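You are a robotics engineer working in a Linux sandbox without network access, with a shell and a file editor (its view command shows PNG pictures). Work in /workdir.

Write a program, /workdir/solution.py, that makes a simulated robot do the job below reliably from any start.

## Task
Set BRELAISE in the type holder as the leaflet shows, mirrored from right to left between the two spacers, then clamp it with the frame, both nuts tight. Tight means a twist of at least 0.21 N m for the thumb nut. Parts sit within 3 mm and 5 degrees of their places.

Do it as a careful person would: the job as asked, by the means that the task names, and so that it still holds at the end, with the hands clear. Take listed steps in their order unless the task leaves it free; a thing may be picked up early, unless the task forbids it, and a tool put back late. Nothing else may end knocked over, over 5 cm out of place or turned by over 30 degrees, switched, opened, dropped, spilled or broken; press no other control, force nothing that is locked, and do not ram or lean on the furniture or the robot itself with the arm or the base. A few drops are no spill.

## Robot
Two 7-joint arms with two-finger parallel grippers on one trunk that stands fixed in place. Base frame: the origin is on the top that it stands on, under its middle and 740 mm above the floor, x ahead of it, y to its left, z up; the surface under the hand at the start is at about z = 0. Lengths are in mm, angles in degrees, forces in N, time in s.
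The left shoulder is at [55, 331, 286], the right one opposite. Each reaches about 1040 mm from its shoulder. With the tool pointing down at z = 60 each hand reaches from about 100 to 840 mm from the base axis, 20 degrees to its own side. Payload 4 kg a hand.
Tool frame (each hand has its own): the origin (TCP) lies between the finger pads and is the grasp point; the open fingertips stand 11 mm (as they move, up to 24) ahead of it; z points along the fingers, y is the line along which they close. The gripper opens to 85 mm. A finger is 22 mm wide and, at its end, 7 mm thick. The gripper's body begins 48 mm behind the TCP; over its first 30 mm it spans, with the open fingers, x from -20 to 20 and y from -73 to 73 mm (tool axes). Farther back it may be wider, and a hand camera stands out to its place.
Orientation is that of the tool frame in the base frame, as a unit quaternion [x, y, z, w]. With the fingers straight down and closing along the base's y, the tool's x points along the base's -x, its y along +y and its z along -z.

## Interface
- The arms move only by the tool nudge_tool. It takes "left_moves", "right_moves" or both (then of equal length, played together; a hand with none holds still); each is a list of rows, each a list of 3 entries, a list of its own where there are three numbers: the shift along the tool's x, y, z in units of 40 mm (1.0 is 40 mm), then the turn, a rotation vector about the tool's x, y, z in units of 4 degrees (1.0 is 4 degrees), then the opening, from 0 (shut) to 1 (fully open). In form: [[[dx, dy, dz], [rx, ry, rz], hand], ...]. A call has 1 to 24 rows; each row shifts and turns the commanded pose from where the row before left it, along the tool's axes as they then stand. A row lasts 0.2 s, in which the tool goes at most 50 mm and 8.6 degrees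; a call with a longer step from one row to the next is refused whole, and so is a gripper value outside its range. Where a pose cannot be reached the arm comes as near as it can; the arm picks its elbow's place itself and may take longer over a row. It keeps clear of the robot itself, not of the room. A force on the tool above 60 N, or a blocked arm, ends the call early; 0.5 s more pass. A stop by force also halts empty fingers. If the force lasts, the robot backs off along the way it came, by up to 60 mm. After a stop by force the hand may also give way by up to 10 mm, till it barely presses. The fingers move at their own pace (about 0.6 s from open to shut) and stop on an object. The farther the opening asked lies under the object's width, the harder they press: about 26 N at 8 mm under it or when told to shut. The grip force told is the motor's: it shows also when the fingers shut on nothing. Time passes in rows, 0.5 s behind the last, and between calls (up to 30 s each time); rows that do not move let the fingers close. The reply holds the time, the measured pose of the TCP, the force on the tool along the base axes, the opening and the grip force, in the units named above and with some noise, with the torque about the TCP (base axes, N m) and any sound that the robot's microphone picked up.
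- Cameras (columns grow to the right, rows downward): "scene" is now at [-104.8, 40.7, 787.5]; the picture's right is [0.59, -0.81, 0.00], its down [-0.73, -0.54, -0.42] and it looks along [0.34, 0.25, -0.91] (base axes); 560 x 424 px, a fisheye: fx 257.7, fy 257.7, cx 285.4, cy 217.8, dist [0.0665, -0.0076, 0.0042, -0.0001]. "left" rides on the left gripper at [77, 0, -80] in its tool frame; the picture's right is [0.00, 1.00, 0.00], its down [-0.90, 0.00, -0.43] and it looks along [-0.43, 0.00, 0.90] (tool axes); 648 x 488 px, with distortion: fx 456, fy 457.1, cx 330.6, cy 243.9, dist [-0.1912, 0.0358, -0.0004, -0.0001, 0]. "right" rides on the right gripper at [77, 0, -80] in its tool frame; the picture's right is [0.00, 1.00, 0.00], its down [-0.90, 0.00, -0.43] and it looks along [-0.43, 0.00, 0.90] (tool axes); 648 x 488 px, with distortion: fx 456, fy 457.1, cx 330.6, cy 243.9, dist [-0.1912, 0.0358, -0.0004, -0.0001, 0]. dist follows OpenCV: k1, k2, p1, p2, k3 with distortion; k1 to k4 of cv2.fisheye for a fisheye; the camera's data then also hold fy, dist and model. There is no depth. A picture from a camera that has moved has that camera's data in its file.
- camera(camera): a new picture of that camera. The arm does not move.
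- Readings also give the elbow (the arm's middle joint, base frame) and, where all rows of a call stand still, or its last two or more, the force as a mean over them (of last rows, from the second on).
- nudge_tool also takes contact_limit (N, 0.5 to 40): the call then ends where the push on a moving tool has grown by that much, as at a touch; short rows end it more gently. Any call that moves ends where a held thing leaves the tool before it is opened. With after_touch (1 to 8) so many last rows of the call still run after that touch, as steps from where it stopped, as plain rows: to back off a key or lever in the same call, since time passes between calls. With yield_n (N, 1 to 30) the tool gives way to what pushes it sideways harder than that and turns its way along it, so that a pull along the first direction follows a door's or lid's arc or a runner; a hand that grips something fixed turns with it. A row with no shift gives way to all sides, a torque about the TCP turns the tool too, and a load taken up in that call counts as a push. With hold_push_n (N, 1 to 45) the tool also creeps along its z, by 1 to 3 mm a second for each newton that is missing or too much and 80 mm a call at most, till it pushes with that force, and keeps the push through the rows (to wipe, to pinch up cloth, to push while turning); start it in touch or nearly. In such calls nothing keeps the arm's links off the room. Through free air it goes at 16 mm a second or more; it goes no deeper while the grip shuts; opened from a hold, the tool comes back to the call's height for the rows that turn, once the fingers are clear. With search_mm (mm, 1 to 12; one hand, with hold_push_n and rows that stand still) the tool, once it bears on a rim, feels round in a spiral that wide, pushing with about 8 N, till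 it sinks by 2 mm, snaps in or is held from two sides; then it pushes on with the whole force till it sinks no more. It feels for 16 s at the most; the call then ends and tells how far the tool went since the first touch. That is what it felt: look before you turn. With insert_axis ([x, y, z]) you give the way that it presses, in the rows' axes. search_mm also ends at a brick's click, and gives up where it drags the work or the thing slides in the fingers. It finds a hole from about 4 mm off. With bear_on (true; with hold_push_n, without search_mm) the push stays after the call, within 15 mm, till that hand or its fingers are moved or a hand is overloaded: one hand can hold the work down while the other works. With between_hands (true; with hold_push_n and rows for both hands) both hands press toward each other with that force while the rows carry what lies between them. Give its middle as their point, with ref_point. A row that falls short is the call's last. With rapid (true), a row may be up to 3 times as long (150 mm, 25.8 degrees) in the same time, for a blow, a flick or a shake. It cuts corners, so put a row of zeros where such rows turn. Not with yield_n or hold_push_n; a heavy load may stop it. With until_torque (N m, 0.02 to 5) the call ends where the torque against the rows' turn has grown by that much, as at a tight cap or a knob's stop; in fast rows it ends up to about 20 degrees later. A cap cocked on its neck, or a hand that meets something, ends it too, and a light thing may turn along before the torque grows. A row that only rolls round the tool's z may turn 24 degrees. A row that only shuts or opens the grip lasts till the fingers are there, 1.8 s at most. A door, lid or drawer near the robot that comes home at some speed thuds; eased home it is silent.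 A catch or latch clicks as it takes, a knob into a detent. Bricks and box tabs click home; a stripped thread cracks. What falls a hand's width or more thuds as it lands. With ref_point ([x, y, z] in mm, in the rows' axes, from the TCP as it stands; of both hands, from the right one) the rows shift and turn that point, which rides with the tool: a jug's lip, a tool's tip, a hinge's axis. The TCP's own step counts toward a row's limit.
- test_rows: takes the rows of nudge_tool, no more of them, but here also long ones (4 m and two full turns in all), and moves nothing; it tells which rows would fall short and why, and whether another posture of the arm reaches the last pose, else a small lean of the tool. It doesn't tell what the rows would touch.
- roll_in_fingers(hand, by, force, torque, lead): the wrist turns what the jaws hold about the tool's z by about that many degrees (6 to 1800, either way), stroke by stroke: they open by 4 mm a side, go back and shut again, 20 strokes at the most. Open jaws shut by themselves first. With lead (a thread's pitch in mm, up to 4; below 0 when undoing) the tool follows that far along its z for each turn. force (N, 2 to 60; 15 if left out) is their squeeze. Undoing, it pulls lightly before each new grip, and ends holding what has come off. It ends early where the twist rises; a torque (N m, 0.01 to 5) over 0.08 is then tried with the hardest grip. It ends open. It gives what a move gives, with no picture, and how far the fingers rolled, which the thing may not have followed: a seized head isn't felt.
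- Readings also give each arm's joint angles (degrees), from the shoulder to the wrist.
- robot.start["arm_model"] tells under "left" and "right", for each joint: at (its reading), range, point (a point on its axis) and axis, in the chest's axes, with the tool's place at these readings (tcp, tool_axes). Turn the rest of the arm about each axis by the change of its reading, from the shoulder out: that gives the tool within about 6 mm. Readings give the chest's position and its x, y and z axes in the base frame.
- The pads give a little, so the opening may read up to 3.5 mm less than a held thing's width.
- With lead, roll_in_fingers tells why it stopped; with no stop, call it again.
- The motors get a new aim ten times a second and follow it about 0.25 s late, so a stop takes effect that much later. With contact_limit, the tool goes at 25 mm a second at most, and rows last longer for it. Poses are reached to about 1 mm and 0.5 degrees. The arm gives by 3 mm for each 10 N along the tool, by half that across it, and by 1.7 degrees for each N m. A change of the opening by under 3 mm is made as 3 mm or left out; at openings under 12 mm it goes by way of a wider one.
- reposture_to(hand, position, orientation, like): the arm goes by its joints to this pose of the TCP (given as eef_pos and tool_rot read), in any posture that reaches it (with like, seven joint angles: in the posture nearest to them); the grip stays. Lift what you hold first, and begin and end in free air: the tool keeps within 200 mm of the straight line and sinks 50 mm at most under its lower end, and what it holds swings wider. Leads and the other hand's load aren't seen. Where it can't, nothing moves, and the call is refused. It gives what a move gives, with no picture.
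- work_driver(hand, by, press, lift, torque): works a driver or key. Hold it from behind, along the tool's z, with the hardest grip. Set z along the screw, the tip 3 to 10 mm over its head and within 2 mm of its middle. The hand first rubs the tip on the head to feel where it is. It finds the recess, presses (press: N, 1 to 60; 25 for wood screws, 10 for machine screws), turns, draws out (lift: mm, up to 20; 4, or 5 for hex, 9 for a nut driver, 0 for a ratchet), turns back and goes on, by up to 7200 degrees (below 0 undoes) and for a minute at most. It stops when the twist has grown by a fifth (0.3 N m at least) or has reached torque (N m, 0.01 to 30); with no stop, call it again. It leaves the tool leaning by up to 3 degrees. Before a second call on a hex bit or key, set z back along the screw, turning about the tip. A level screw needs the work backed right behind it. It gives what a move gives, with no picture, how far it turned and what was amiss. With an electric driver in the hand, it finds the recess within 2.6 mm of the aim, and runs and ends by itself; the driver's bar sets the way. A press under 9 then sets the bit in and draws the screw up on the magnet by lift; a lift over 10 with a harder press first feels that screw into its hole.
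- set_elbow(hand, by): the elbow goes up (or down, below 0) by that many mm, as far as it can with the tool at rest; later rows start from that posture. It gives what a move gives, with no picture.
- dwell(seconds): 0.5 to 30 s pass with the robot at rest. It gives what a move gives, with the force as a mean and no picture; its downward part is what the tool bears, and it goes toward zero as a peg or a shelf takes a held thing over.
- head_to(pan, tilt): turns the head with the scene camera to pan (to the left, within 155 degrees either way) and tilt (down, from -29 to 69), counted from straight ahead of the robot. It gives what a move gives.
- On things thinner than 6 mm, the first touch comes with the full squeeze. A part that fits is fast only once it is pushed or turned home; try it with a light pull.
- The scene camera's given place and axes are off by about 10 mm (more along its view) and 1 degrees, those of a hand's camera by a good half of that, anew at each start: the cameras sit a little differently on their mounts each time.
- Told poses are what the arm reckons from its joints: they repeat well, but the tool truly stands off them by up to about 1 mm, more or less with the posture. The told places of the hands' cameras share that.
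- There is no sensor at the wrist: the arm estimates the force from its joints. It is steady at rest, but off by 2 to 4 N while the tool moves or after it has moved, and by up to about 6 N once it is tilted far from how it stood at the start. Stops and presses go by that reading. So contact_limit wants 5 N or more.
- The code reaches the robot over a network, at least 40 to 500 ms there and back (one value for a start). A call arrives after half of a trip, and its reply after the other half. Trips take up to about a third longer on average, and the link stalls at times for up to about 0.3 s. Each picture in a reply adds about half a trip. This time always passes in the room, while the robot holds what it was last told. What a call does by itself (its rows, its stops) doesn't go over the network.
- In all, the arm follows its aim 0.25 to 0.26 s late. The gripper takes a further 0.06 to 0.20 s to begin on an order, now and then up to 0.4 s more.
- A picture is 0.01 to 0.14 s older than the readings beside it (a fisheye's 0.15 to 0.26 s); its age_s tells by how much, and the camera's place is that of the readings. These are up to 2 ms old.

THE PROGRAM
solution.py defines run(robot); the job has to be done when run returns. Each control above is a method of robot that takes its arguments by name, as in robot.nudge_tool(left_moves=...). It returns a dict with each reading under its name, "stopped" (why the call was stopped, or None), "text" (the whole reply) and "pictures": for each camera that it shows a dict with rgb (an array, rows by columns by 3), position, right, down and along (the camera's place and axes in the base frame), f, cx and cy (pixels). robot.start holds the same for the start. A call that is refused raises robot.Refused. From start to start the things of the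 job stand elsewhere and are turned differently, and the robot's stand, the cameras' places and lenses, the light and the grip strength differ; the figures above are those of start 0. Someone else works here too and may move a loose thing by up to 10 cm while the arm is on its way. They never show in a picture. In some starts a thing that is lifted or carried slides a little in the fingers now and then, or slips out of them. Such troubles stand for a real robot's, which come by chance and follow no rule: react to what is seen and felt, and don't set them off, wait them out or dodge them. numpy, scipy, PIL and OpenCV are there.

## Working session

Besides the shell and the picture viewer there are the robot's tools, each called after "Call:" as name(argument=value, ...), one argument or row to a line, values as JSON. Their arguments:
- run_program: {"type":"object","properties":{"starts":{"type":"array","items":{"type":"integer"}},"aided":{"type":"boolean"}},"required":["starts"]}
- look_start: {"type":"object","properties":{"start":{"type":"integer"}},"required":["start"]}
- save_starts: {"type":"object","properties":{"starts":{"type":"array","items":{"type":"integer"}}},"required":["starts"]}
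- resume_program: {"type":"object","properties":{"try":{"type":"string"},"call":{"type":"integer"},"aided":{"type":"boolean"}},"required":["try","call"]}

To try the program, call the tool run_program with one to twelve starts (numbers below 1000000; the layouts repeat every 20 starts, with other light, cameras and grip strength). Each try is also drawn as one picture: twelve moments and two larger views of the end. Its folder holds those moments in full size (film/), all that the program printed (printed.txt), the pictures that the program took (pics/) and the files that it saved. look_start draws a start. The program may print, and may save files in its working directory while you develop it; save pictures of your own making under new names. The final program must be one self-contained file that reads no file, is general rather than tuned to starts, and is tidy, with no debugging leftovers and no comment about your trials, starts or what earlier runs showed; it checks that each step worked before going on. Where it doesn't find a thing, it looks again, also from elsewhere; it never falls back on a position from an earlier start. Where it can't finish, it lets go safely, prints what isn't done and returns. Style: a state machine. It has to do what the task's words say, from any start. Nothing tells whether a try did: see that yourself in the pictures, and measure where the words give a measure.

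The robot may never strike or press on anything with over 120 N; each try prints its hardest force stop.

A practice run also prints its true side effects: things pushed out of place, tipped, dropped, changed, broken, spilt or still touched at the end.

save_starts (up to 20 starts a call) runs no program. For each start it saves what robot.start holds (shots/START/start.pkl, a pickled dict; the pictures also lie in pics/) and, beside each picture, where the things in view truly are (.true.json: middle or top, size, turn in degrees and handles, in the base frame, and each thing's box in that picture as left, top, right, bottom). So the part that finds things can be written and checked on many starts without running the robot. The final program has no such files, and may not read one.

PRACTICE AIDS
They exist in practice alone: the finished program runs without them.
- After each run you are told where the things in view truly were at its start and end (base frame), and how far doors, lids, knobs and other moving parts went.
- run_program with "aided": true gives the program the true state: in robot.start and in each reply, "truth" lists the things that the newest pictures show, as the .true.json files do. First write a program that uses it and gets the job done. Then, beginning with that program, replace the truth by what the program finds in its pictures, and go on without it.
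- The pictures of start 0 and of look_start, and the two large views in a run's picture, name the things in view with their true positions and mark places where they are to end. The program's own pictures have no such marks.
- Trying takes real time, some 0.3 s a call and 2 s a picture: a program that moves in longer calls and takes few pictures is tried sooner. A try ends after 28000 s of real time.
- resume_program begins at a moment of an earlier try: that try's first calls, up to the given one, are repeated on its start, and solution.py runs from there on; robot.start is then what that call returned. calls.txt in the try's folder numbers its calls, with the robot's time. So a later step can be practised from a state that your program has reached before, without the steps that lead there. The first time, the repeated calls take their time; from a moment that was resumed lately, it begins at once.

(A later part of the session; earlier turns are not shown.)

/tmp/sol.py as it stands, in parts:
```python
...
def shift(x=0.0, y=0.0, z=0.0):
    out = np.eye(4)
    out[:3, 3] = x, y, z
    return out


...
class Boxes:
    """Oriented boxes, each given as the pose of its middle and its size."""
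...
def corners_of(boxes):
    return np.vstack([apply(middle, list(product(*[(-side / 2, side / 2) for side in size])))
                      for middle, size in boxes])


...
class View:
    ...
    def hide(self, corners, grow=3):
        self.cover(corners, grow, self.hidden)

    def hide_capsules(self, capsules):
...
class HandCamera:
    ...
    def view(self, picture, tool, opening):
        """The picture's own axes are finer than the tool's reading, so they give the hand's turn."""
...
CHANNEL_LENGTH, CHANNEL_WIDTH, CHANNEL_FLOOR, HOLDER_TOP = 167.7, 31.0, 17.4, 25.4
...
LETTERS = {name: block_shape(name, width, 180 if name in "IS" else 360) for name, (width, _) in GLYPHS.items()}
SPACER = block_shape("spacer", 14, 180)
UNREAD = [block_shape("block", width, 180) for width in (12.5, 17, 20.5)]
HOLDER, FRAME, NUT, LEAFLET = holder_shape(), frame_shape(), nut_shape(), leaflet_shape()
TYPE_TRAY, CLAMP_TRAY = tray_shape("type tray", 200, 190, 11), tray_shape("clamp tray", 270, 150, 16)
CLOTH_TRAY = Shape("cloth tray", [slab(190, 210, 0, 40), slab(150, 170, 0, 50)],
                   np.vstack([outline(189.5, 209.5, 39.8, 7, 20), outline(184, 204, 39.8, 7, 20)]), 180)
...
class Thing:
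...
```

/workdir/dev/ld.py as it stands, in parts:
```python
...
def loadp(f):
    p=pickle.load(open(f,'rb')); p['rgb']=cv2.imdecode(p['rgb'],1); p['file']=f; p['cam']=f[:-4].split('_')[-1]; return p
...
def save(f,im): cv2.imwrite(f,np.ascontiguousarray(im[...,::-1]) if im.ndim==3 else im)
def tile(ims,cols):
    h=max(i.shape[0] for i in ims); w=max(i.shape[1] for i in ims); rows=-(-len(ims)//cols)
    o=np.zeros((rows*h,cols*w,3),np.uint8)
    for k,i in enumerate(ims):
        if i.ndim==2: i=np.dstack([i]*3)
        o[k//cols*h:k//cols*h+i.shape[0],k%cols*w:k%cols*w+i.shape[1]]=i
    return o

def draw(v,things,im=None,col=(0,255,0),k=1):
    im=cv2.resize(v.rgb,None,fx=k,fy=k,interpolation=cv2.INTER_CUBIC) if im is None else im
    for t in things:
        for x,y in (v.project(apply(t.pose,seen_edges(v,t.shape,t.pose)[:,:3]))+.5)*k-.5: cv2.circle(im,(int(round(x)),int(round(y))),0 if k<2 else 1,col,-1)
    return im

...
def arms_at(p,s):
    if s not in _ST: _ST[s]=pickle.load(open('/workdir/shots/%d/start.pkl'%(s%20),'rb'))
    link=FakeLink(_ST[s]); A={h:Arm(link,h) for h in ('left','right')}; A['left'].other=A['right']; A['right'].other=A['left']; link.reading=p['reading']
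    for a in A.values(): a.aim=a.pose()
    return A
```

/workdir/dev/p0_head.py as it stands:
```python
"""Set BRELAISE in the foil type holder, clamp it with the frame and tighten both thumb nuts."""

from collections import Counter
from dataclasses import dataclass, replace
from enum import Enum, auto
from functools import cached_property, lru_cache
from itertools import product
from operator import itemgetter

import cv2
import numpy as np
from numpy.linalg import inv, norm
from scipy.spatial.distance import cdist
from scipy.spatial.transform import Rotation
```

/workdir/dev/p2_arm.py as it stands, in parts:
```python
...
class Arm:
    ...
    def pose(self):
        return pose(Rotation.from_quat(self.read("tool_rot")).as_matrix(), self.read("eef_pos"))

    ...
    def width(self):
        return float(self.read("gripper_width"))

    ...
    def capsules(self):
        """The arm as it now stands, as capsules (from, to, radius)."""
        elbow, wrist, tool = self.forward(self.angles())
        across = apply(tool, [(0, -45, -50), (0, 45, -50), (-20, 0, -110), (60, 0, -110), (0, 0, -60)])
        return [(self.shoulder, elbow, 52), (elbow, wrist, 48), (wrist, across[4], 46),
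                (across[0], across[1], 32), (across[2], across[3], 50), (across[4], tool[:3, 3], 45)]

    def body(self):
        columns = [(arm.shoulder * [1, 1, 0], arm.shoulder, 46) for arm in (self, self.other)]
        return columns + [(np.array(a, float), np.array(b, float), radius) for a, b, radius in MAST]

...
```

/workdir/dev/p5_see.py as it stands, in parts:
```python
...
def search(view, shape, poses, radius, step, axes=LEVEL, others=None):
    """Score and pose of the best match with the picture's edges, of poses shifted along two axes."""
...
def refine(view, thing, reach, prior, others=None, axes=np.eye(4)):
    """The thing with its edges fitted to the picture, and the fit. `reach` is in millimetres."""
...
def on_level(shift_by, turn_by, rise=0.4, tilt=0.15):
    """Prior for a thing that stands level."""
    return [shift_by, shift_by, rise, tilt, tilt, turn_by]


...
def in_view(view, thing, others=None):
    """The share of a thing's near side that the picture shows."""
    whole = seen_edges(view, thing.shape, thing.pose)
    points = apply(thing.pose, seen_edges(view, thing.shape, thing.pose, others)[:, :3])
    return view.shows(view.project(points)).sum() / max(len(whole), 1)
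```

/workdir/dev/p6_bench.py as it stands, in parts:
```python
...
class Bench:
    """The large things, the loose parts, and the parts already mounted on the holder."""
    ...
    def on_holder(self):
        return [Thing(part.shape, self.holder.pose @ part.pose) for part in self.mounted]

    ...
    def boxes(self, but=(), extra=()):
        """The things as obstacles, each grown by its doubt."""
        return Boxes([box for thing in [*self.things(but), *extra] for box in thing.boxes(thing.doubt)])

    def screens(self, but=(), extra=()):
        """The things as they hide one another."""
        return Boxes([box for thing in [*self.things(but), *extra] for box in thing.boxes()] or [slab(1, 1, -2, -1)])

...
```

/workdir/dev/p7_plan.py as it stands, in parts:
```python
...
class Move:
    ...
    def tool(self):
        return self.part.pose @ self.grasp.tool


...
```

```bash
cd /workdir/runs/012_start3; ls | head -8; sed -n 1,130p log.txt | cut -c1-230
```

```text
calls.txt
film
film.png
log.txt
p0009_scene.pkl
p0012_left.pkl
p0014_left.pkl
p0018_left.pkl
   0 == SURVEY step -1
   0 #1 t1 nudge l 3  [442.3, 608.3, 350.3] F [-0.5, -0.9, 0.1] w 85.3 J [-19, 22, 27, 71, -10, 87, -135]  
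   4 #2 t6 nudge l 19  [126.2, 704.8, 299.8] F [-0.7, -1.2, 1.1] w 85.3 J [-62, 10, 21, 96, -4, 73, 5]  
   5 #3 t7 nudge r 1  [376.0, 10.9, 350.2] F [-0.3, 1.6, -1.9] w 85.3 J [46, 21, 0, 72, 0, 86, 132]  
   9 #4 t12 nudge r 24  [368.6, -595.8, 317.1] F [0.2, 1.5, 0.6] w 85.3 J [-2, 17, 51, 90, -13, 79, 56]  
  11 #5 t16 nudge r 13  [125.1, -703.0, 299.9] F [1.7, 1.6, 1.0] w 85.3 J [-25, 20, 75, 97, -20, 77, 24]  
  14 #6 t20 reposture r 0  [125.9, -704.4, 299.6] F [-1.0, 1.0, -0.2] w 85.3 J [-77, 10, 3, 95, 0, 73, 1]  
  15 #7 t21 head r 0 {'pan': 0, 'tilt': 62} [125.8, -704.6, 300.2] F [-0.9, 1.0, -0.2] w 85.3 J [-77, 10, 3, 95, 0, 73, 1]  
  15 #8 t22 dwell r 0 {'seconds': 0.5} [125.8, -704.6, 300.1] F [-0.9, 1.1, -0.3] w 85.3 J [-77, 10, 3, 95, 0, 73, 1]  
  17 #9 camera scene
  18 == CHOOSE step 0
  21 #10 t28 nudge l 17  [467.5, 348.0, 104.9] F [-0.4, -0.6, 1.1] w 85.3 J [-1, 28, 2, 110, -1, 40, -55]  
  22 #11 t29 nudge l 4  [467.6, 348.3, 105.2] F [-0.3, -0.5, 1.1] w 85.3 J [-1, 28, 2, 110, -1, 40, -55]  
  23 #12 camera left
  24 #13 t31 nudge l 4  [467.6, 348.2, 105.1] F [-0.3, -0.8, 1.1] w 37.7 J [-1, 28, 2, 110, -1, 40, -55]  
  25 #14 camera left
  26    calib True [ 1.71 -4.84 -1.85 -0.15  0.47  0.55] [189. 184. 171.]
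  30 #15 t38 nudge l 24  [294.6, 53.9, 206.8] F [-1.5, -0.2, -0.7] w 85.3 J [-8, 27, -61, 110, 8, 54, 54]  
  31 #16 t39 nudge l 4  [274.7, 41.1, 214.1] F [-1.4, 1.3, -0.1] w 85.3 J [-8, 28, -65, 110, 9, 55, 61]  
  33 #17 t43 reposture l 0  [274.4, 40.8, 213.7] F [-1.9, 0.6, -1.0] w 85.3 J [36, 14, -2, 111, -20, 58, 93]  
  34 #18 camera left
  37    holder [194.85  25.06] -90.14 d [-14.52  -3.8   -1.03] loose E
  37 == CHOOSE step 0
  37 == SEARCH step 0
  40 #19 t48 nudge l 10  [216.7, 281.9, 237.2] F [-1.8, -2.1, 1.2] w 85.3 J [23, -16, 4, 133, 1, 63, 60]  
  41 #20 camera left
  44    holder [194.85  25.06] -90.14 d [0. 0. 0.] loose RAEBTSPLIssE
  44 == CHOOSE step 0
  44    move right spacer [167.24 219.75  12.87] yaw 90 mounts True tilt 0 open 37 cost 19
  44 == APPROACH step 0
  49 #21 t57 nudge l 24  [126.0, 704.1, 299.7] F [-0.1, -1.5, -0.8] w 85.3 J [-35, 14, 56, 97, -12, 74, 14]  
  50 #22 t58 nudge l 1  [126.3, 704.0, 299.9] F [-0.1, -1.7, -0.9] w 85.3 J [-35, 14, 56, 97, -12, 74, 14]  
  51 #23 t61 reposture l 0  [126.0, 704.2, 299.9] F [1.1, -0.9, -0.4] w 85.3 J [-76, 10, 3, 95, 0, 73, 0]  
  57 #24 t68 nudge r 24  [127.4, -231.6, 157.6] F [3.0, 2.9, 4.3] w 85.3 J [22, 36, -53, 126, 17, 74, -2]  
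  61 #25 t73 nudge r 21  [435.4, -20.2, 105.2] F [-0.7, 1.1, -0.4] w 85.3 J [25, 38, -21, 94, 17, 50, -54]  
  62 #26 t74 nudge r 4  [435.2, -20.3, 105.2] F [-0.7, 1.3, -0.2] w 85.3 J [25, 38, -21, 94, 17, 50, -54]  
  63 #27 camera right
  64 #28 t77 nudge r 4  [435.2, -20.3, 105.1] F [-0.8, 1.3, -0.3] w 37.7 J [25, 38, -21, 94, 17, 50, -54]  
  65 #29 camera right
  65    calib True [ 2.1  -2.12 -9.72  0.13 -0.1   0.29] [161. 159. 152.]
  68 #30 t81 nudge r 16  [167.2, 224.1, 92.7] F [0.8, 1.3, -0.7] w 37.7 J [57, 53, -41, 77, 36, 62, -14]  
  70 #31 t84 reposture r 0  [167.3, 224.3, 93.0] F [0.7, 1.1, -1.1] w 37.7 J [78, 46, -1, 78, 1, 55, 10]  
  71 #32 camera right
  73    holder [194.85  25.06] -90.14 d [0. 0. 0.] loose RPELssABTSIE
  73 == GRASP step 0
  75 #33 t87 nudge r 2  [168.7, 223.1, 65.6] F [0.1, 1.2, 1.3] w 37.7 J [77, 48, -1, 79, 1, 51, 11]  
  76 #34 t89 nudge r 6 {'contact_limit': 10} [168.7, 223.4, 36.8] F [1.2, 1.1, 1.0] w 37.7 J [77, 50, -1, 80, 1, 48, 10]  
  77 #35 t90 nudge r 1  [168.8, 224.2, 38.1] F [0.8, 1.7, 2.8] w 24.1 J [77, 50, -1, 80, 1, 48, 10]  
  79 #36 t92 nudge r 5  [168.6, 223.3, 91.1] F [-0.7, 1.9, -2.1] w 24.1 J [77, 45, -2, 78, 2, 54, 10]  
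  79 == SET_BLOCK step 0
  84 #37 t97 nudge r 24  [196.2, -48.0, 91.4] F [-0.2, 2.6, -1.3] w 24.1 J [99, 27, 47, 129, -35, 36, -112]  
  86 #38 t98 nudge r 3  [194.9, -55.0, 91.2] F [0.4, 3.4, -0.5] w 24.1 J [100, 27, 48, 130, -35, 35, -114]  
  89 #39 t101 reposture r 0  [194.3, -55.3, 91.2] F [0.1, 0.2, 0.6] w 24.1 J [65, 21, 1, 129, -1, 28, -152]  
  89 #40 camera right
  91    holder [195.36  25.08] -90.10 d [-0.02  0.52  0.04] loose RPELsABTSIE held d [-0.43 -0.    0.31  0.04 -1.94 -0.05]
  93 #41 t104 nudge r 2  [194.5, -54.4, 73.1] F [1.0, 0.6, 0.5] w 24.1 J [66, 25, 2, 129, 0, 27, -153]  
  94 #42 t105 nudge r 1  [195.3, -54.8, 66.2] F [0.1, 1.1, 0.9] w 24.1 J [66, 26, 2, 129, 0, 25, -153]  
  95 #43 t106 nudge r 1  [195.6, -55.1, 65.1] F [0.1, 1.6, 1.1] w 24.1 J [66, 26, 2, 129, 0, 25, -153]  
  96 #44 t107 nudge r 1  [195.5, -53.9, 66.1] F [0.3, 2.3, 0.0] w 24.1 J [66, 26, 2, 129, 0, 26, -153]  
  96 #45 t108 nudge r 1  [195.6, -55.1, 64.9] F [-0.1, 1.0, 0.3] w 24.1 J [66, 26, 2, 129, -1, 25, -153]  
  97 #46 camera right
  99    holder [195.48  25.06] -90.08 d [0.01 0.12 0.02] loose RPELsABTSIE held d [-0.58 -0.    0.53  0.05 -0.74 -0.13]
  99    miss [-0.24  0.31 -1.18  0.1   0.76 -0.39] aim-pose [-0.29  0.21  0.25]
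 101 #47 t110 nudge r 1  [194.3, -54.8, 67.0] F [0.1, 1.7, 0.3] w 24.1 J [67, 26, 3, 128, 0, 27, -154]  
 102 #48 t111 nudge r 1  [195.3, -54.8, 65.6] F [0.3, 1.0, 0.5] w 24.1 J [67, 26, 3, 128, 0, 27, -153]  
 102 #49 t112 nudge r 1  [195.3, -55.0, 65.7] F [0.6, 0.5, 0.4] w 24.1 J [66, 26, 3, 129, 0, 26, -153]  
 103 #50 t112 nudge r 1  [196.2, -54.8, 66.7] F [1.6, 1.4, -0.9] w 24.1 J [66, 26, 2, 128, 0, 27, -153]  
 104 #51 camera right
 106    holder [195.78  25.17] -90.06 d [-0.11  0.3   0.01] loose RPELsABTSIE held d [-0.25 -0.    0.34 -0.02  0.07 -0.03]
 106    miss [-0.14  0.22  0.19 -0.41 -0.13  0.1 ] aim-pose [ 0.19  0.2  -0.14]
 108 #52 t115 nudge r 2  [196.2, -55.0, 60.2] F [1.2, 1.7, 0.6] w 24.1 J [66, 27, 2, 129, -1, 25, -153]  
 108    miss [-0.04  0.32  5.71 -0.25  0.03  0.18] aim-pose [ 0.19  0.4  -0.64]
 108    miss [-0.04  0.32  5.71 -0.25  0.03  0.18] aim-pose [ 0.19  0.4  -0.64]
 108    miss [-0.04  0.32  5.71 -0.25  0.03  0.18] aim-pose [ 0.19  0.4  -0.64]
 109 #53 t116 nudge r 2  [195.7, -54.5, 53.7] F [0.8, 2.5, 1.2] w 24.1 J [66, 28, 2, 129, -1, 24, -153]  
 109    miss [-0.54 -0.17 -0.79 -0.25  0.04  0.1 ] aim-pose [ 0.69 -0.1  -0.15]
 111 #54 t118 nudge r 3  [195.7, -55.6, 53.8] F [-1.8, 6.9, -0.6] w 24.1 J [66, 28, 2, 129, -1, 23, -152]  
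 111    miss [-2.26 -0.17 -0.64 -0.25  0.52  0.1 ] aim-pose [ 0.69 -2.64 -0.25]
 112 #55 t119 nudge r 3  [195.7, -55.6, 53.8] F [-0.1, 2.5, 1.1] w 32.6 J [66, 28, 2, 129, -1, 23, -152]  
 113 #56 t121 nudge r 4  [196.3, -55.4, 108.6] F [0.4, 0.7, -0.7] w 32.6 J [67, 20, 3, 126, 0, 35, -153]  
 113 == CHECK step 1
 114 #57 camera right
 116    holder [194.95  25.58] -90.09 d [-0.42 -0.83 -0.02] loose RPELsABTSIE
 116 == CHOOSE step 1
 116    move right B [287.68 314.17  15.21] yaw -89 mounts True tilt 0 open 37 cost 2
 116 == APPROACH step 1
 120 #58 t128 nudge r 24  [287.3, 312.2, 94.7] F [0.7, 1.3, 0.8] w 36.7 J [61, 66, -34, 38, 32, 80, 4]  
 121 #59 t129 nudge r 3  [287.2, 316.6, 93.5] F [0.6, 0.4, 0.3] w 36.7 J [61, 67, -35, 37, 32, 81, 8]  
 123 #60 t132 reposture r 0  [287.2, 317.3, 94.2] F [-0.2, 1.2, 0.0] w 36.7 J [70, 63, -1, 38, 1, 77, 19]  
 124 #61 camera right
 127    holder [194.95  25.58] -90.09 d [ 0. -0.  0.] loose AEBTLIRPsSE
 127 == GRASP step 1
 129 #62 t136 nudge r 2  [287.7, 316.7, 66.8] F [0.3, 2.2, 1.9] w 36.7 J [70, 65, -1, 40, 1, 74, 20]  
 130 #63 t138 nudge r 6 {'contact_limit': 10} [287.8, 316.6, 38.1] F [-0.4, 1.7, 2.1] w 36.7 J [70, 67, -1, 41, 1, 71, 20]  
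 131 #64 t139 nudge r 1  [288.0, 316.7, 38.5] F [-0.4, 1.3, 2.1] w 24.1 J [70, 67, -1, 41, 1, 71, 20]  
 133 #65 t141 nudge r 5  [287.3, 316.4, 90.8] F [0.4, 2.0, -0.6] w 24.1 J [70, 64, -1, 38, 1, 77, 20]  
 133 == SET_BLOCK step 1
 137 #66 t145 nudge r 15  [195.0, -27.0, 90.6] F [2.4, 1.5, -0.9] w 24.1 J [62, 24, -3, 125, 2, 30, 21]  
 138 #67 camera right
 139    holder [195.21  25.25] -90.15 d [ 0.34  0.26 -0.06] loose AETLIRPsSE held d [-0.35 -0.02  0.62 -0.08  0.13  0.12]
 142 #68 t147 nudge r 2  [194.9, -26.9, 72.3] F [0.7, 1.5, -1.3] w 24.1 J [63, 26, -3, 126, 3, 26, 21]  
 143 #69 t148 nudge r 1  [194.9, -27.7, 65.0] F [-0.9, 0.9, 0.2] w 24.1 J [63, 28, -3, 126, 3, 26, 20]  
 143 #70 t149 nudge r 1  [195.0, -27.1, 65.3] F [-0.2, 0.8, -1.1] w 24.1 J [63, 27, -3, 126, 3, 25, 20]  
 144 #71 t150 nudge r 1  [195.0, -26.9, 65.4] F [-0.2, 0.8, -1.2] w 24.1 J [63, 27, -3, 126, 3, 25, 20]  
 145 #72 t151 nudge r 1  [195.1, -26.7, 65.1] F [0.5, 0.7, -1.0] w 24.1 J [63, 28, -3, 126, 3, 26, 20]  
 146 #73 camera right
 148    holder [195.24  25.2 ] -90.16 d [ 0.05  0.02 -0.01] loose AETLIRPsSE held d [-0.24  0.01  0.31 -0.04 -0.09  0.08]
 148    miss [ 0.01  0.01 -0.05  0.04 -0.45  0.37] aim-pose [ 0.71 -0.35 -0.77]
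 150 #74 t154 nudge r 2  [195.5, -26.5, 57.5] F [0.9, 1.8, -1.1] w 24.1 J [63, 29, -3, 126, 3, 24, 20]  
 150    miss [-0.19  0.41  4.35  0.04 -0.45  0.37] aim-pose [ 0.31 -0.55 -0.17]
 150    miss [-0.19  0.41  4.35  0.04 -0.45  0.37] aim-pose [ 0.31 -0.55 -0.17]
 150    miss [-0.19  0.41  4.35  0.04 -0.45  0.37] aim-pose [ 0.31 -0.55 -0.17]
 152 #75 t155 nudge r 2  [195.3, -27.4, 52.8] F [0.9, 2.0, 0.0] w 24.1 J [63, 29, -3, 126, 3, 23, 20]  
 152    miss [ 0.71  0.21 -0.35  0.04 -0.45  0.37] aim-pose [ 0.51  0.35 -0.13]
 153 #76 t156 nudge r 3  [195.3, -31.4, 53.0] F [0.2, 3.0, -0.7] w 24.1 J [63, 29, -3, 127, 4, 23, 20]  
 153    miss [ 2.11  0.22 -0.16  0.04 -0.29  0.37] aim-pose [ 0.5  -0.29 -0.33]
 154 #77 t157 nudge r 3  [195.2, -31.4, 53.0] F [0.3, 3.2, 0.3] w 33.3 J [63, 29, -3, 127, 4, 23, 20]  
 155 #78 t159 nudge r 4  [195.5, -31.3, 108.1] F [-0.5, 1.7, -0.8] w 33.3 J [63, 21, -2, 124, 1, 34, 23]  
 155 == CHECK step 2
 156 #79 camera right
 158    holder [195.08  24.69] -90.11 d [ 0.51 -0.15  0.05] loose AETLIRPsSE
 158 == CHOOSE step 2
 158    move right R [229.86 219.73  14.54] yaw -89 mounts True tilt 0 open 37 cost 1
 158 == APPROACH step 2
 161 #80 t164 nudge r 11  [229.5, 223.1, 92.7] F [1.0, -1.1, 0.2] w 37.1 J [71, 48, -1, 73, 1, 58, 17]  
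 162 #81 camera right
 163    holder [195.08  24.69] -90.11 d [0. 0. 0.] loose RPEsATLISE
 163 == GRASP step 2
 165 #82 t166 nudge r 2  [229.2, 222.3, 65.9] F [0.0, 1.2, 1.9] w 37.1 J [71, 50, -1, 75, 1, 55, 17]  
 166 #83 t168 nudge r 6 {'contact_limit': 10} [229.5, 222.9, 38.3] F [-0.5, 0.2, 1.0] w 37.1 J [71, 52, -2, 76, 1, 51, 17]  
```

View /workdir/runs/012_start3/film.png

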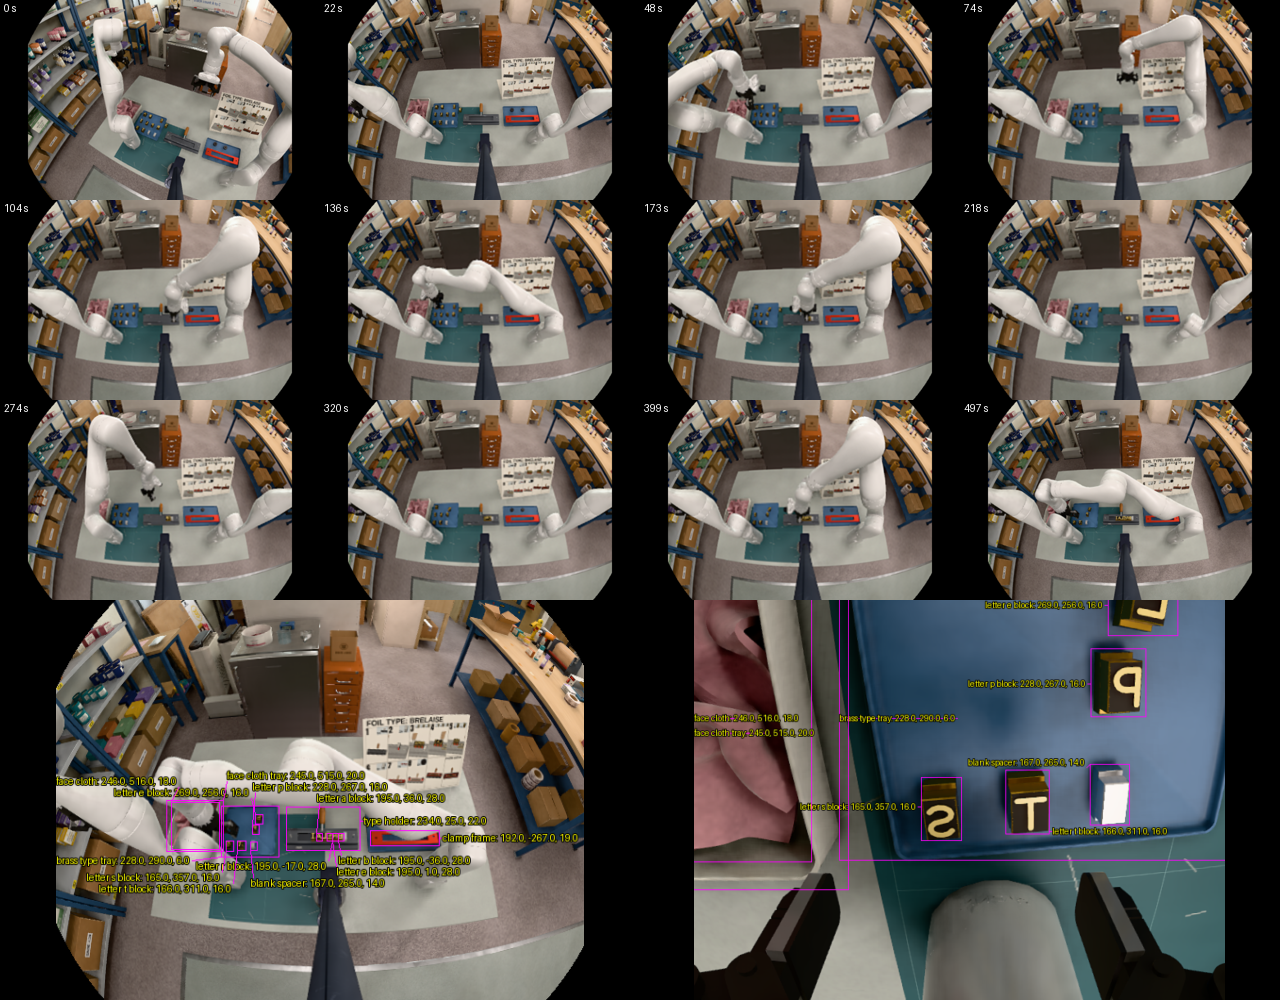

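```bash
cd /workdir/runs/012_start3; grep -n -E "==|!!|move " log.txt | sed -n 18,100p | cut -c1-150 | grep -v -E "CHOOSE|CHECK|GRASP"; n=$(grep -n "STOP" log.txt | head -1 | cut -d: -f1); sed -n $((n-14)),$((n+8))p log.txt | cut -c1-260; echo ...; n=$(grep -n "out of reach" log.txt | head -1 | cut -d: -f1); sed -n $((n-5)),$((n+10))p log.txt | cut -c1-420
```

```text
123: 158    move right R [229.86 219.73  14.54] yaw -89 mounts True tilt 0 open 37 cost 1
124: 158 == APPROACH step 2
133: 169 == SET_BLOCK step 2
173: 207    move right E [290.66 221.34  14.69] yaw -89 mounts True tilt 0 open 37 cost 0
174: 207 == APPROACH step 3
179: 213    move left E [267.14 174.38  11.45] yaw 82 mounts True tilt 0 open 37 cost 36
180: 213 == APPROACH step 3
193: 237 == SET_BLOCK step 3
204: 258 !! Trouble the left hand was stopped: stopped in row 1 (left hand): the force on the tool passed its limit at 68 N (the readings are from aft
205: 258 == RECOVER step 3
210: 263 == SET_DOWN step 3
221: 281    move left E [361.15  99.79  11.09] yaw -59 mounts True tilt 0 open 37 cost 0
222: 281 == APPROACH step 3
231: 290 == SET_BLOCK step 3
278: 334    move right L [227.36 312.53  15.19] yaw -89 mounts True tilt 0 open 37 cost 15
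279: 334 == APPROACH step 4
293: 360 == SET_BLOCK step 4
333: 410    move right A [287.29 359.62  14.93] yaw -89 mounts True tilt 8 open 37 cost 33
334: 410 == APPROACH step 5
343: 426 == SET_BLOCK step 5
390: 479    move right I [225.96 358.25  15.41] yaw 91 mounts True tilt 8 open 37 cost 31
391: 479 == APPROACH step 6
400: 492 == SET_BLOCK step 6
435: 543    move right S [164.73 356.76  14.73] yaw 91 mounts False tilt 0 open 31 cost 117
436: 543 == APPROACH step 7
439: 547 !! Trouble the right hand was stopped: out of reach
440: 547 == RECOVER step 7
444: 550 !! Trouble the right hand was stopped: out of reach
445: 550 == RECOVER step 7
449: 553 !! Trouble the right hand was stopped: out of reach
450: 553 == RECOVER step 7
454: 555 !! Trouble the right hand was stopped: out of reach
455: 555 == RECOVER step 7
459: 558 !! Trouble the right hand was stopped: out of reach
460: 558 == RECOVER step 7
464: 560 !! Trouble the right hand was stopped: out of reach
465: 560 == RECOVER step 7
469: 562 !! Trouble the right hand was stopped: out of reach
470: 562 == RECOVER step 7
474: 564 !! Trouble the right hand was stopped: out of reach
475: 564 == FINISH step 7
478: 565 !! Trouble the right hand was stopped: out of reach
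 232 #118 t230 nudge l 2  [265.9, 170.1, 62.0] F [-0.2, -1.7, 0.5] w 37.7 J [27, 24, -12, 138, 15, 18, -134]  
 234 #119 t232 nudge l 6 {'contact_limit': 10} [265.8, 170.2, 34.4] F [0.5, -1.8, 1.0] w 37.7 J [31, 29, -7, 140, 18, 11, -136]  
 235 #120 t233 nudge l 1  [265.9, 170.1, 34.3] F [0.2, -2.0, 1.2] w 24.1 J [31, 29, -7, 140, 18, 10, -136]  
 237 #121 t235 nudge l 5  [265.8, 170.7, 91.4] F [0.7, -1.1, 0.8] w 24.1 J [22, 19, -17, 136, 13, 25, -132]  
 237 == SET_BLOCK step 3
 243 #122 t240 nudge l 24  [195.2, 8.2, 90.6] F [-0.5, -0.5, 0.1] w 24.1 J [26, 41, -60, 120, 49, 48, -28]  
 244 #123 t241 nudge l 2  [195.0, 7.6, 91.0] F [-0.5, -0.5, -0.2] w 24.1 J [26, 41, -60, 120, 50, 48, -27]  
 247 #124 t245 reposture l 0  [195.2, 7.1, 90.6] F [-1.4, -0.9, 1.5] w 24.1 J [66, 25, -1, 122, 1, 32, 21]  
 248 #125 camera left
 250    holder [195.16  24.61] -90.13 d [ 1.14  0.12 -0.02] loose EPLsATIS held d [-0.45 -0.03 -0.04  0.35 -0.01  0.1 ]
 253 #126 t248 nudge l 2  [195.4, 5.7, 72.0] F [-0.6, 0.4, 0.4] w 24.1 J [65, 28, -1, 122, 1, 29, 21]  
 254 #127 t249 nudge l 1  [195.5, 5.6, 71.7] F [-1.9, 4.6, 17.9] w 24.1 J [65, 28, -2, 123, 1, 28, 21]  
 255 #128 t250 nudge l 1  [195.4, 5.7, 70.8] F [-2.1, 8.2, 34.2] w 24.1 J [65, 28, -1, 122, 1, 28, 21]  
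 256 #129 t251 nudge l 1  [195.6, 5.7, 70.5] F [-3.1, 11.5, 51.3] w 24.1 J [65, 28, -2, 123, 1, 28, 21]  
 258 #130 t252 nudge l 1  [195.6, 5.4, 70.7] F [-1.0, 1.2, 3.9] w 24.1 J [64, 28, -2, 123, 1, 28, 21] STOP stopped in row 1 (left hand): the force on the tool passed its limit at 68 N (the readings are from after the stop); the commanded pose is now the measur
 258 !! Trouble the left hand was stopped: stopped in row 1 (left hand): the force on the tool passed its limit at 68 N (the readings are from after the stop); the commanded pose is now the measured one
 258 == RECOVER step 3
 259 #131 t253 nudge l 3  [195.6, 5.4, 70.7] F [-0.6, 0.3, 2.4] w 24.1 J [64, 28, -2, 123, 1, 28, 21]  ['stops so far: 1, the hardest at 68 N']
 261 #132 t254 nudge l 2  [195.5, 5.6, 86.5] F [-1.7, -0.8, -1.0] w 24.1 J [64, 26, -2, 122, 1, 31, 21]  ['stops so far: 1, the hardest at 68 N']
 262 #133 camera left
 263    holder [195.   24.9] -90.16 d [-0.29 -0.16 -0.03] loose EPLsATIS held d [-0.22 -0.   -0.3   0.01  1.94  0.27]
 263 == SET_DOWN step 3
 268 #134 t258 nudge l 9  [359.0, 102.4, 89.4] F [0.0, -1.5, -0.2] w 24.1 J [41, 28, 5, 115, -3, 37, 25]  ['stops so far: 1, the hardest at 68 N']
...
 540 #272 camera right
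 542    holder [195.18  24.64] -90.09 d [-0.67 -0.13  0.09] loose PSETs
 542 == CHOOSE step 7
 543    move right S [164.73 356.76  14.73] yaw 91 mounts False tilt 0 open 31 cost 117
 543 == APPROACH step 7
 547 #273 t470 nudge r 16  [172.9, 346.9, 94.2] F [0.2, 2.1, -0.7] w 29.9 J [77, 65, -12, 35, 11, 80, -87]  ["right hand out of reach, approached as far as the arm can: row 14 (row 14: the arm would meet the robot's body; short by 7.0 mm and 3.0 degrees)", 'stops so far: 1, the hardest at 68 N']
 547 #274 reposture_to REFUSED it found no way there; nothing moved
 547 !! Trouble the right hand was stopped: out of reach
 547 == RECOVER step 7
 548 #275 t472 nudge r 3  [173.3, 347.2, 95.0] F [0.3, 1.8, -0.6] w 29.9 J [77, 65, -12, 35, 11, 79, -87]  ['stops so far: 1, the hardest at 68 N']
 549 #276 t473 nudge r 3  [173.2, 347.2, 95.0] F [0.3, 1.9, -0.6] w 39.1 J [77, 65, -12, 35, 11, 79, -87]  ['stops so far: 1, the hardest at 68 N']
 550 #277 t474 nudge r 4  [173.0, 347.5, 106.4] F [1.0, 0.3, -0.6] w 39.1 J [77, 65, -12, 34, 11, 81, -87]  ['right hand out of reach, approached as far as the arm can: row 2 (row 2: the arm would meet the other arm; short by 14.0 mm and 0.0 degrees)', 'stops so far: 1, the hardest at 68 N']
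 550 !! Trouble the right hand was stopped: out of reach
 550 == RECOVER step 7
 551 #278 t475 nudge r 3  [173.2, 347.5, 106.5] F [1.0, 0.2, -0.5] w 39.1 J [77, 65, -12, 34, 11, 81, -87]  ['stops so far: 1, the hardest at 68 N']
 552 #279 t477 nudge r 3  [173.2, 347.5, 106.5] F [1.1, 0.2, -0.5] w 47.9 J [77, 65, -12, 34, 11, 81, -87]  ['stops so far: 1, the hardest at 68 N']
```

```bash
cd /workdir/dev; cat >> ld.py <<'E'

def shape_of(n,w):
    for s in [*LETTERS.values(),SPACER,*UNREAD,HOLDER,FRAME,NUT,LEAFLET,TYPE_TRAY,CLAMP_TRAY,CLOTH_TRAY]:
        if s.name==n and (w is None or s.width==w): return s
def th(t): return Thing(shape_of(t[0],t[1]),t[2],t[3])
def state(f,s=None):
    """(picture, view, bench, held, arms) as they were just before picture f was taken in"""
    p=loadp(f) if isinstance(f,str) else f; e=p['extra']; h=p['cam']; s=int(p['file'].split('_start')[1].split('/')[0].split('_')[0]) if s is None else s
    A=arms_at(p,s)
    for n,a in A.items(): a.camera.told,a.camera.mount,a.camera.calibrated,a.camera.white=e['cams'][n]
    a=A[h]; v=a.camera.view(p,a.pose(),a.width()); v.hide_capsules(a.body()+a.other.capsules())
    B=e['bench']; b=Bench(B['table'],[th(t) for t in B['large']]); b.large={t.shape:t for t in map(th,B['large'])}; b.rough={shape_of(k,None):m for k,m in B['rough'].items()}
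    b.loose=[th(t) for t in B['loose']]; b.mounted=[th(t) for t in B['mounted']]
    return p,v,b,e['held'] and th(e['held']),A
def pk(run,n): return glob.glob('/workdir/runs/%s/p%04d_*.pkl'%(run,n))[0]
def show(run,ns,out='/tmp/a.png',k=1,cols=2,crop=None,over=True):
    ims=[]
    for n in ns:
        p,v,b,held,A=state(pk(run,n)); im=draw(v,[],k=k)
        if over:
            im=draw(v,b.large.values(),im,(255,0,255),k); im=draw(v,b.loose+b.on_holder(),im,k=k)
            if held: im=draw(v,[Thing(held.shape,v.tool@held.pose)],im,(255,0,0),k)
        if crop: im=im[crop[1]*k:crop[3]*k,crop[0]*k:crop[2]*k].copy()
        cv2.putText(im,str(n),(3,14),0,.5,(255,255,0),1); ims.append(im)
    save(out,tile(ims,cols))
E
python - <<'E'
from ld import *
show('012_start3',[40,51,125,133],k=1)
E
```

```text
(no output)
```

View /tmp/a.png

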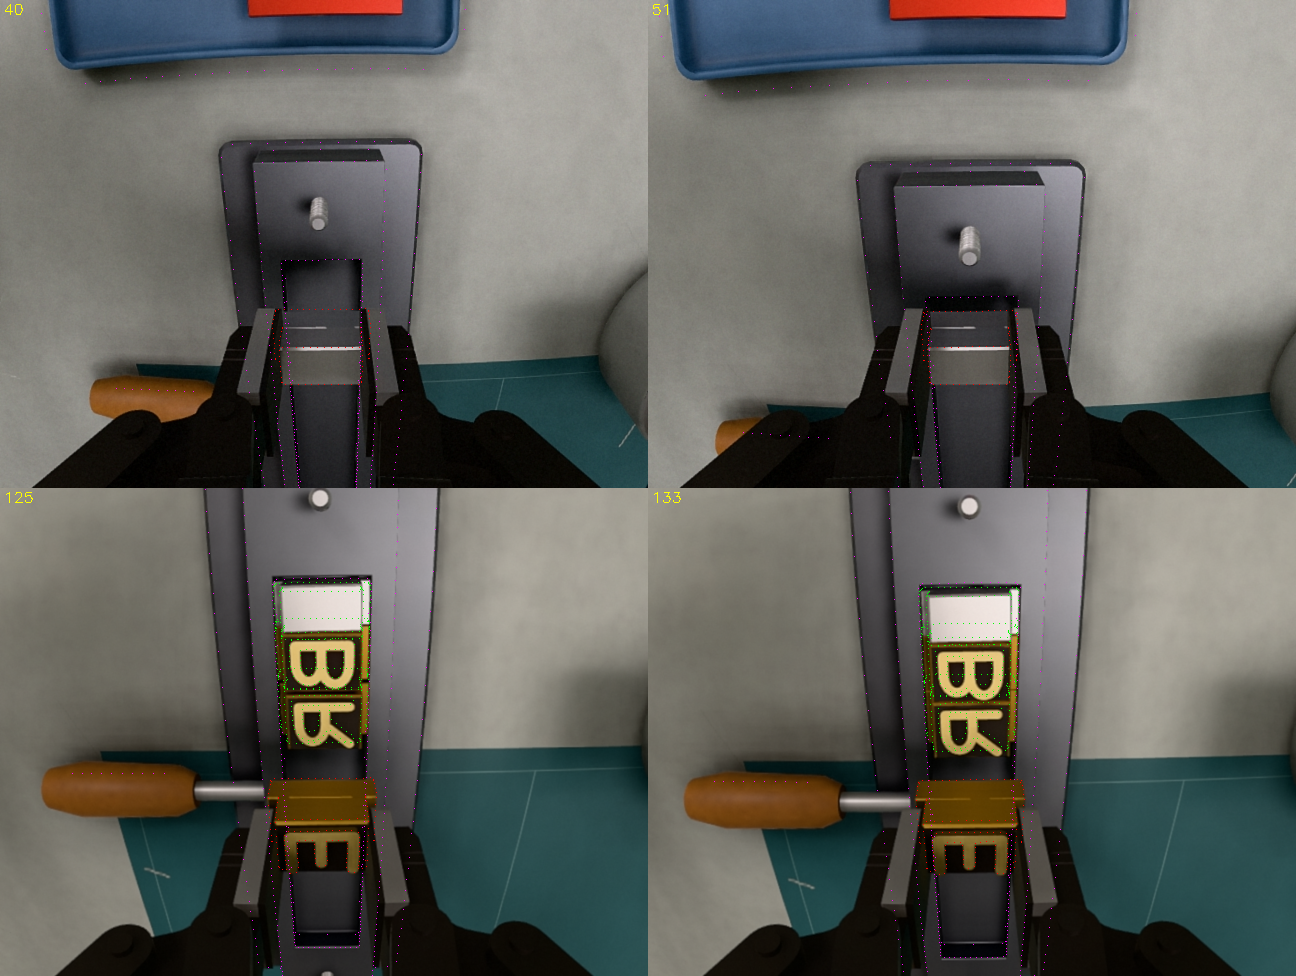

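```bash
cd /workdir/dev; python - <<'E'
from ld import *
for f in sorted(glob.glob('/workdir/runs/012_start3/p0*.pkl'))[5:]:
    p,v,b,held,A=state(f)
    if in_view(v,b.holder)<0.15 or not b.mounted: continue
    if held:
        for box in Thing(held.shape,v.tool@held.pose).boxes(0.5): v.hide(corners_of([box]))
    H=b.holder; s,fit=refine(v,H,2.0,on_level(2,1,0.4),b.screens([H]))
    line='%s %s H %s z%.1f sp%s '%(f[-15:-9],'h' if held else ' ',s.pose[:2,3],s.pose[2,3],fit.spread[:3])
    x=CHANNEL_LENGTH/2
    for t in b.mounted:
        ideal=x-t.shape.width/2; x-=t.shape.width
        T=Thing(t.shape,s.pose@shift(ideal,0,CHANNEL_FLOOR)); oth=Boxes([bx for o in [s]+[Thing(m.shape,s.pose@m.pose) for m in b.mounted if m is not t] for bx in o.boxes()])
        if in_view(v,T,oth)<0.3: line+=' -'; continue
        sc,w=search(v,t.shape,[T.pose],3,0.5,s.pose[:3,:1].T.repeat(2,0)*[[1],[0]],oth)
        q,f2=refine(v,Thing(t.shape,w),0.8,[1,1,0.05,0.05,0.05,1],oth)
        line+=' %s%.1f(%.1f)'%(t.shape.name[0],(inv(s.pose)@q.pose)[0,3]-ideal,t.pose[0,3]-ideal)
    print(line,[int(t['centre'][1]) for t in p['truth'] if abs(t['centre'][0]-195)<3 and t['centre'][2]<30 and t['centre'][1]>-100])
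E
```

```text
p0057_   H [194.95  25.59] z-0.3 sp[0.02 0.08 0.19]  s-0.4(-2.3) [-50]
p0067_ h H [195.21  25.23] z-0.6 sp[0.02 0.1  0.14]  - [-50]
p0073_ h H [195.24  25.2 ] z-0.1 sp[0.02 0.09 0.12]  - [-50]
p0079_   H [195.08  24.67] z-0.3 sp[0.02 0.09 0.15]  s-2.5(-2.3) B-1.8(-0.1) [-34, -50]
p0087_ h H [195.11  25.66] z-0.5 sp[0.02 0.12 0.13]  - - [-34, -50]
p0093_ h H [195.09  25.33] z-0.0 sp[0.02 0.11 0.11]  s-2.7(-2.3) - [-34, -50]
p0098_ h H [195.39  26.17] z-0.3 sp[0.02 0.11 0.11]  - - [-34, -50]
p0103_ h H [195.11  26.06] z-0.2 sp[0.02 0.11 0.11]  - - [-34, -50]
p0109_   H [195.05  25.74] z-0.5 sp[0.02 0.12 0.14]  s-1.9(-2.3) B-1.1(-0.1) R-2.4(0.3) [-34, -14, -50]
/p0125 h H [195.17  24.59] z0.1 sp[0.02 0.06 0.13]  s-0.9(-2.3) B-1.5(-0.1) R-2.8(0.3) [-34, -14, -50]
/p0133 h H [195.   24.9] z0.0 sp[0.02 0.06 0.14]  s-1.8(-2.3) B-1.3(-0.1) R-1.4(0.3) [-34, -16, -50]
/p0135 h H [194.83  25.09] z0.4 sp[0.37 0.1  0.3 ]  - - - [-34, -16, -50]
/p0148 h H [195.04  24.89] z-0.2 sp[0.02 0.05 0.14]  s-1.0(-2.3) B-1.3(-0.1) R-1.4(0.3) [-34, -16, -50]
/p0154 h H [195.21  24.97] z0.3 sp[0.03 0.05 0.17]  s-1.6(-2.3) B-0.7(-0.1) R-0.7(0.3) [-35, -16, -51]
/p0159 h H [195.02  25.04] z0.0 sp[0.03 0.05 0.17]  s-1.5(-2.3) B-0.7(-0.1) R-0.7(0.3) [-35, -16, -51]
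/p0164 h H [194.97  24.95] z0.1 sp[0.03 0.05 0.15]  s-1.5(-2.3) B-0.7(-0.1) R-0.7(0.3) [-35, -16, -51]
/p0169 h H [195.16  24.89] z0.1 sp[0.03 0.05 0.16]  s-1.5(-2.3) B-0.7(-0.1) R-0.7(0.3) [-35, -16, -51]
/p0175   H [194.89  24.76] z-0.1 sp[0.02 0.06 0.14]  s-1.1(-2.3) B-0.4(-0.1) R-0.4(0.3) E-0.3(-0.6) [-35, -17, 1, -51]
p0188_ h H [195.2   24.81] z-0.5 sp[0.03 0.05 0.11]  s-2.5(-2.3) B-1.4(-0.1) - - [-35, -17, 1, -51]
p0194_ h H [195.03  24.76] z-0.5 sp[0.03 0.04 0.11]  s-2.8(-2.3) B-1.7(-0.1) R-1.4(0.3) - [-35, -17, 1, -51]
p0199_ h H [195.16  24.49] z-0.5 sp[0.03 0.04 0.12]  - B-1.6(-0.1) R-1.4(0.3) - [-35, -17, 1, -51]
p0204_ h H [195.03  24.2 ] z-0.4 sp[0.03 0.04 0.12]  - B-2.0(-0.1) R-1.8(0.3) - [-35, -17, 1, -51]
p0210_   H [195.03  24.22] z-0.5 sp[0.02 0.05 0.12]  s-2.9(-2.3) B-1.9(-0.1) R-1.8(0.3) E-1.7(-0.6) L-1.7(0.1) [-35, -17, 1, 18, -51]
p0218_ h H [195.03  24.02] z-0.8 sp[0.03 0.05 0.17]  - B-1.9(-0.1) R-1.8(0.3) - - [-35, -17, 1, 18, -51]
p0224_ h H [195.29  24.35] z-0.5 sp[0.03 0.05 0.16]  - - R-2.0(0.3) E-1.9(-0.6) - [-35, -17, 1, 18, -51]
p0229_ h H [195.03  24.5 ] z-0.6 sp[0.04 0.05 0.16]  - - R-1.7(0.3) E-1.8(-0.6) L-1.8(0.1) [-35, -17, 1, 18, -51]
p0234_ h H [195.09  24.43] z-0.4 sp[0.03 0.05 0.16]  - - R-1.8(0.3) E-1.7(-0.6) - [-35, -17, 1, 18, -51]
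p0239_ h H [194.61  24.36] z-0.5 sp[0.03 0.05 0.16]  - - R-1.8(0.3) E-1.8(-0.6) - [-35, -17, 1, 18, -51]
p0245_   H [194.91  24.97] z-0.4 sp[0.02 0.06 0.15]  s-1.6(-2.3) B-0.6(-0.1) R-0.4(0.3) E-0.2(-0.6) L-0.2(0.1) A0.1(0.3) [-36, -17, 1, 17, 36, -52]
p0255_ h H [195.14  24.32] z-0.1 sp[0.02 0.11 0.15]  s-1.6(-2.3) B-1.0(-0.1) R-0.9(0.3) E-1.3(-0.6) L-0.5(0.1) A-0.4(0.3) [-36, -17, 1, 17, 36, -52]
p0261_ h H [195.34  23.99] z0.3 sp[0.02 0.11 0.14]  - B-1.4(-0.1) R-0.9(0.3) E-0.7(-0.6) L-0.7(0.1) A-0.6(0.3) [-36, -17, 1, 17, 36, -52]
p0266_ h H [195.31  23.89] z0.4 sp[0.02 0.12 0.14]  - B-1.5(-0.1) R-1.6(0.3) E-0.9(-0.6) L-0.8(0.1) A-0.7(0.3) [-36, -17, 1, 17, 36, -52]
p0272_   H [195.18  24.66] z-0.2 sp[0.02 0.1  0.15]  s-2.7(-2.3) B-0.7(-0.1) R-0.8(0.3) E-1.4(-0.6) L-0.4(0.1) A-0.4(0.3) I-2.5(-2.5) [-36, -17, 1, 17, 36, 54, -52]
```

```bash
cd /workdir/runs/012_start3; sed -n 133,170p log.txt | cut -c1-170 | grep -v camera; cd /workdir/dev; python - <<'E'
from ld import *
show('012_start3',[103,109,175,245],k=2,crop=(200,60,460,420),cols=4,over=False)
E
```

```text
 169 == SET_BLOCK step 2
 172 #86 t173 nudge r 10  [195.1, -11.6, 91.5] F [2.0, 2.9, -0.6] w 24.1 J [64, 25, -2, 122, 2, 32, 20]  
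 174    holder [195.1   25.58] -90.13 d [-0.89  0.02 -0.03] loose PEsATLISE held d [-0.86 -0.06  0.77 -0.06  0.25  0.  ]
 177 #88 t176 nudge r 2  [194.4, -9.7, 73.4] F [0.0, 2.1, 0.2] w 24.1 J [65, 27, -2, 123, 2, 29, 20]  
 178 #89 t177 nudge r 1  [195.1, -10.2, 66.3] F [0.7, 2.3, -0.7] w 24.1 J [65, 29, -2, 123, 2, 28, 20]  
 178 #90 t178 nudge r 1  [195.5, -9.2, 65.7] F [1.0, 2.2, -0.3] w 24.1 J [65, 29, -2, 123, 2, 28, 20]  
 179 #91 t179 nudge r 1  [195.6, -10.6, 65.2] F [0.8, 2.9, -0.2] w 24.1 J [65, 28, -2, 123, 2, 27, 20]  
 180 #92 t180 nudge r 1  [194.3, -10.0, 65.9] F [0.1, 1.7, 1.1] w 24.1 J [64, 29, -2, 123, 2, 28, 20]  
 182    holder [195.09  25.33] -90.15 d [ 0.25 -0.01 -0.02] loose PEsATLISE held d [-0.16 -0.01  0.22  0.02  0.12  0.06]
 182    miss [-0.01 -0.83  0.14 -0.12 -0.09  0.41] aim-pose [ 0.64 -0.47 -0.72]
 184 #94 t182 nudge r 1  [195.2, -9.6, 65.2] F [-0.7, 1.9, 0.5] w 24.1 J [64, 29, -2, 123, 2, 28, 20]  
 185 #95 t183 nudge r 1  [195.4, -10.9, 65.9] F [-0.2, 2.4, -0.5] w 24.1 J [64, 29, -2, 123, 2, 28, 20]  
 186 #96 t184 nudge r 1  [195.4, -9.7, 65.5] F [0.0, 1.9, -0.6] w 24.1 J [65, 28, -2, 123, 2, 27, 19]  
 187 #97 t184 nudge r 1  [194.9, -9.8, 65.9] F [-0.6, 1.2, -0.6] w 24.1 J [65, 29, -2, 123, 3, 27, 19]  
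 189    holder [195.38  26.1 ] -90.16 d [-0.77  0.29 -0.01] loose PEsATLISE held d [-0.09  0.01  0.13 -0.06  0.1   0.02]
 189    miss [ 0.57 -0.26  0.01  0.35  0.1  -0.09] aim-pose [ 0.06 -0.76 -0.17]
 191 #99 t187 nudge r 1  [195.3, -8.9, 66.0] F [-0.7, 0.6, -0.1] w 24.1 J [64, 29, -2, 123, 2, 28, 20]  
 191 #100 t188 nudge r 1  [195.4, -10.3, 65.6] F [-0.9, 0.3, 0.1] w 24.1 J [64, 29, -2, 123, 2, 28, 20]  
 192 #101 t188 nudge r 1  [195.7, -8.7, 66.5] F [-0.1, 0.6, -0.5] w 24.1 J [65, 29, -1, 122, 3, 28, 19]  
 193 #102 t189 nudge r 1  [195.2, -9.1, 65.7] F [0.6, 1.0, -1.1] w 24.1 J [64, 29, -2, 123, 2, 28, 20]  
 196    holder [195.11  26.05] -90.14 d [ 0.05 -0.27  0.02] loose PEsATLISE held d [-0.03  0.01  0.03 -0.05 -0.06 -0.02]
 196    miss [-0.14  0.01 -0.22 -0.09  0.03 -0.09] aim-pose [-0.04 -0.45 -0.42]
 199 #104 t192 nudge r 2  [195.1, -9.0, 58.4] F [1.2, 1.3, -0.8] w 24.1 J [64, 30, -2, 123, 2, 26, 20]  
 199    miss [-0.24 -0.09  4.48 -0.09  0.03 -0.09] aim-pose [ 0.06 -0.55 -0.12]
 199    miss [-0.24 -0.09  4.48 -0.09  0.03 -0.09] aim-pose [ 0.06 -0.55 -0.12]
 199    miss [-0.24 -0.09  4.48 -0.09  0.03 -0.09] aim-pose [ 0.06 -0.55 -0.12]
 200 #105 t194 nudge r 2  [194.8, -9.4, 53.4] F [1.7, 2.8, -0.1] w 24.1 J [65, 31, -2, 123, 2, 26, 20]  
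 200    miss [ 0.22 -0.44 -0.51 -0.17 -0.05 -0.09] aim-pose [ 0.36 -0.15  0.1 ]
 202 #106 t195 nudge r 3  [194.8, -12.2, 53.8] F [0.9, 3.1, -1.5] w 24.1 J [64, 30, -2, 124, 2, 25, 20]  
 202    miss [ 0.46 -0.39 -0.12 -0.09  0.03 -0.09] aim-pose [ 0.35 -0.38 -0.3 ]
 203 #107 t196 nudge r 3  [194.8, -12.0, 53.8] F [0.8, 2.6, 0.0] w 33.3 J [64, 30, -2, 124, 3, 25, 20]  
 204 #108 t198 nudge r 4  [195.5, -11.9, 109.7] F [-0.2, 2.2, -1.7] w 33.3 J [63, 23, -4, 121, 2, 36, 21]  
 204 == CHECK step 3
```

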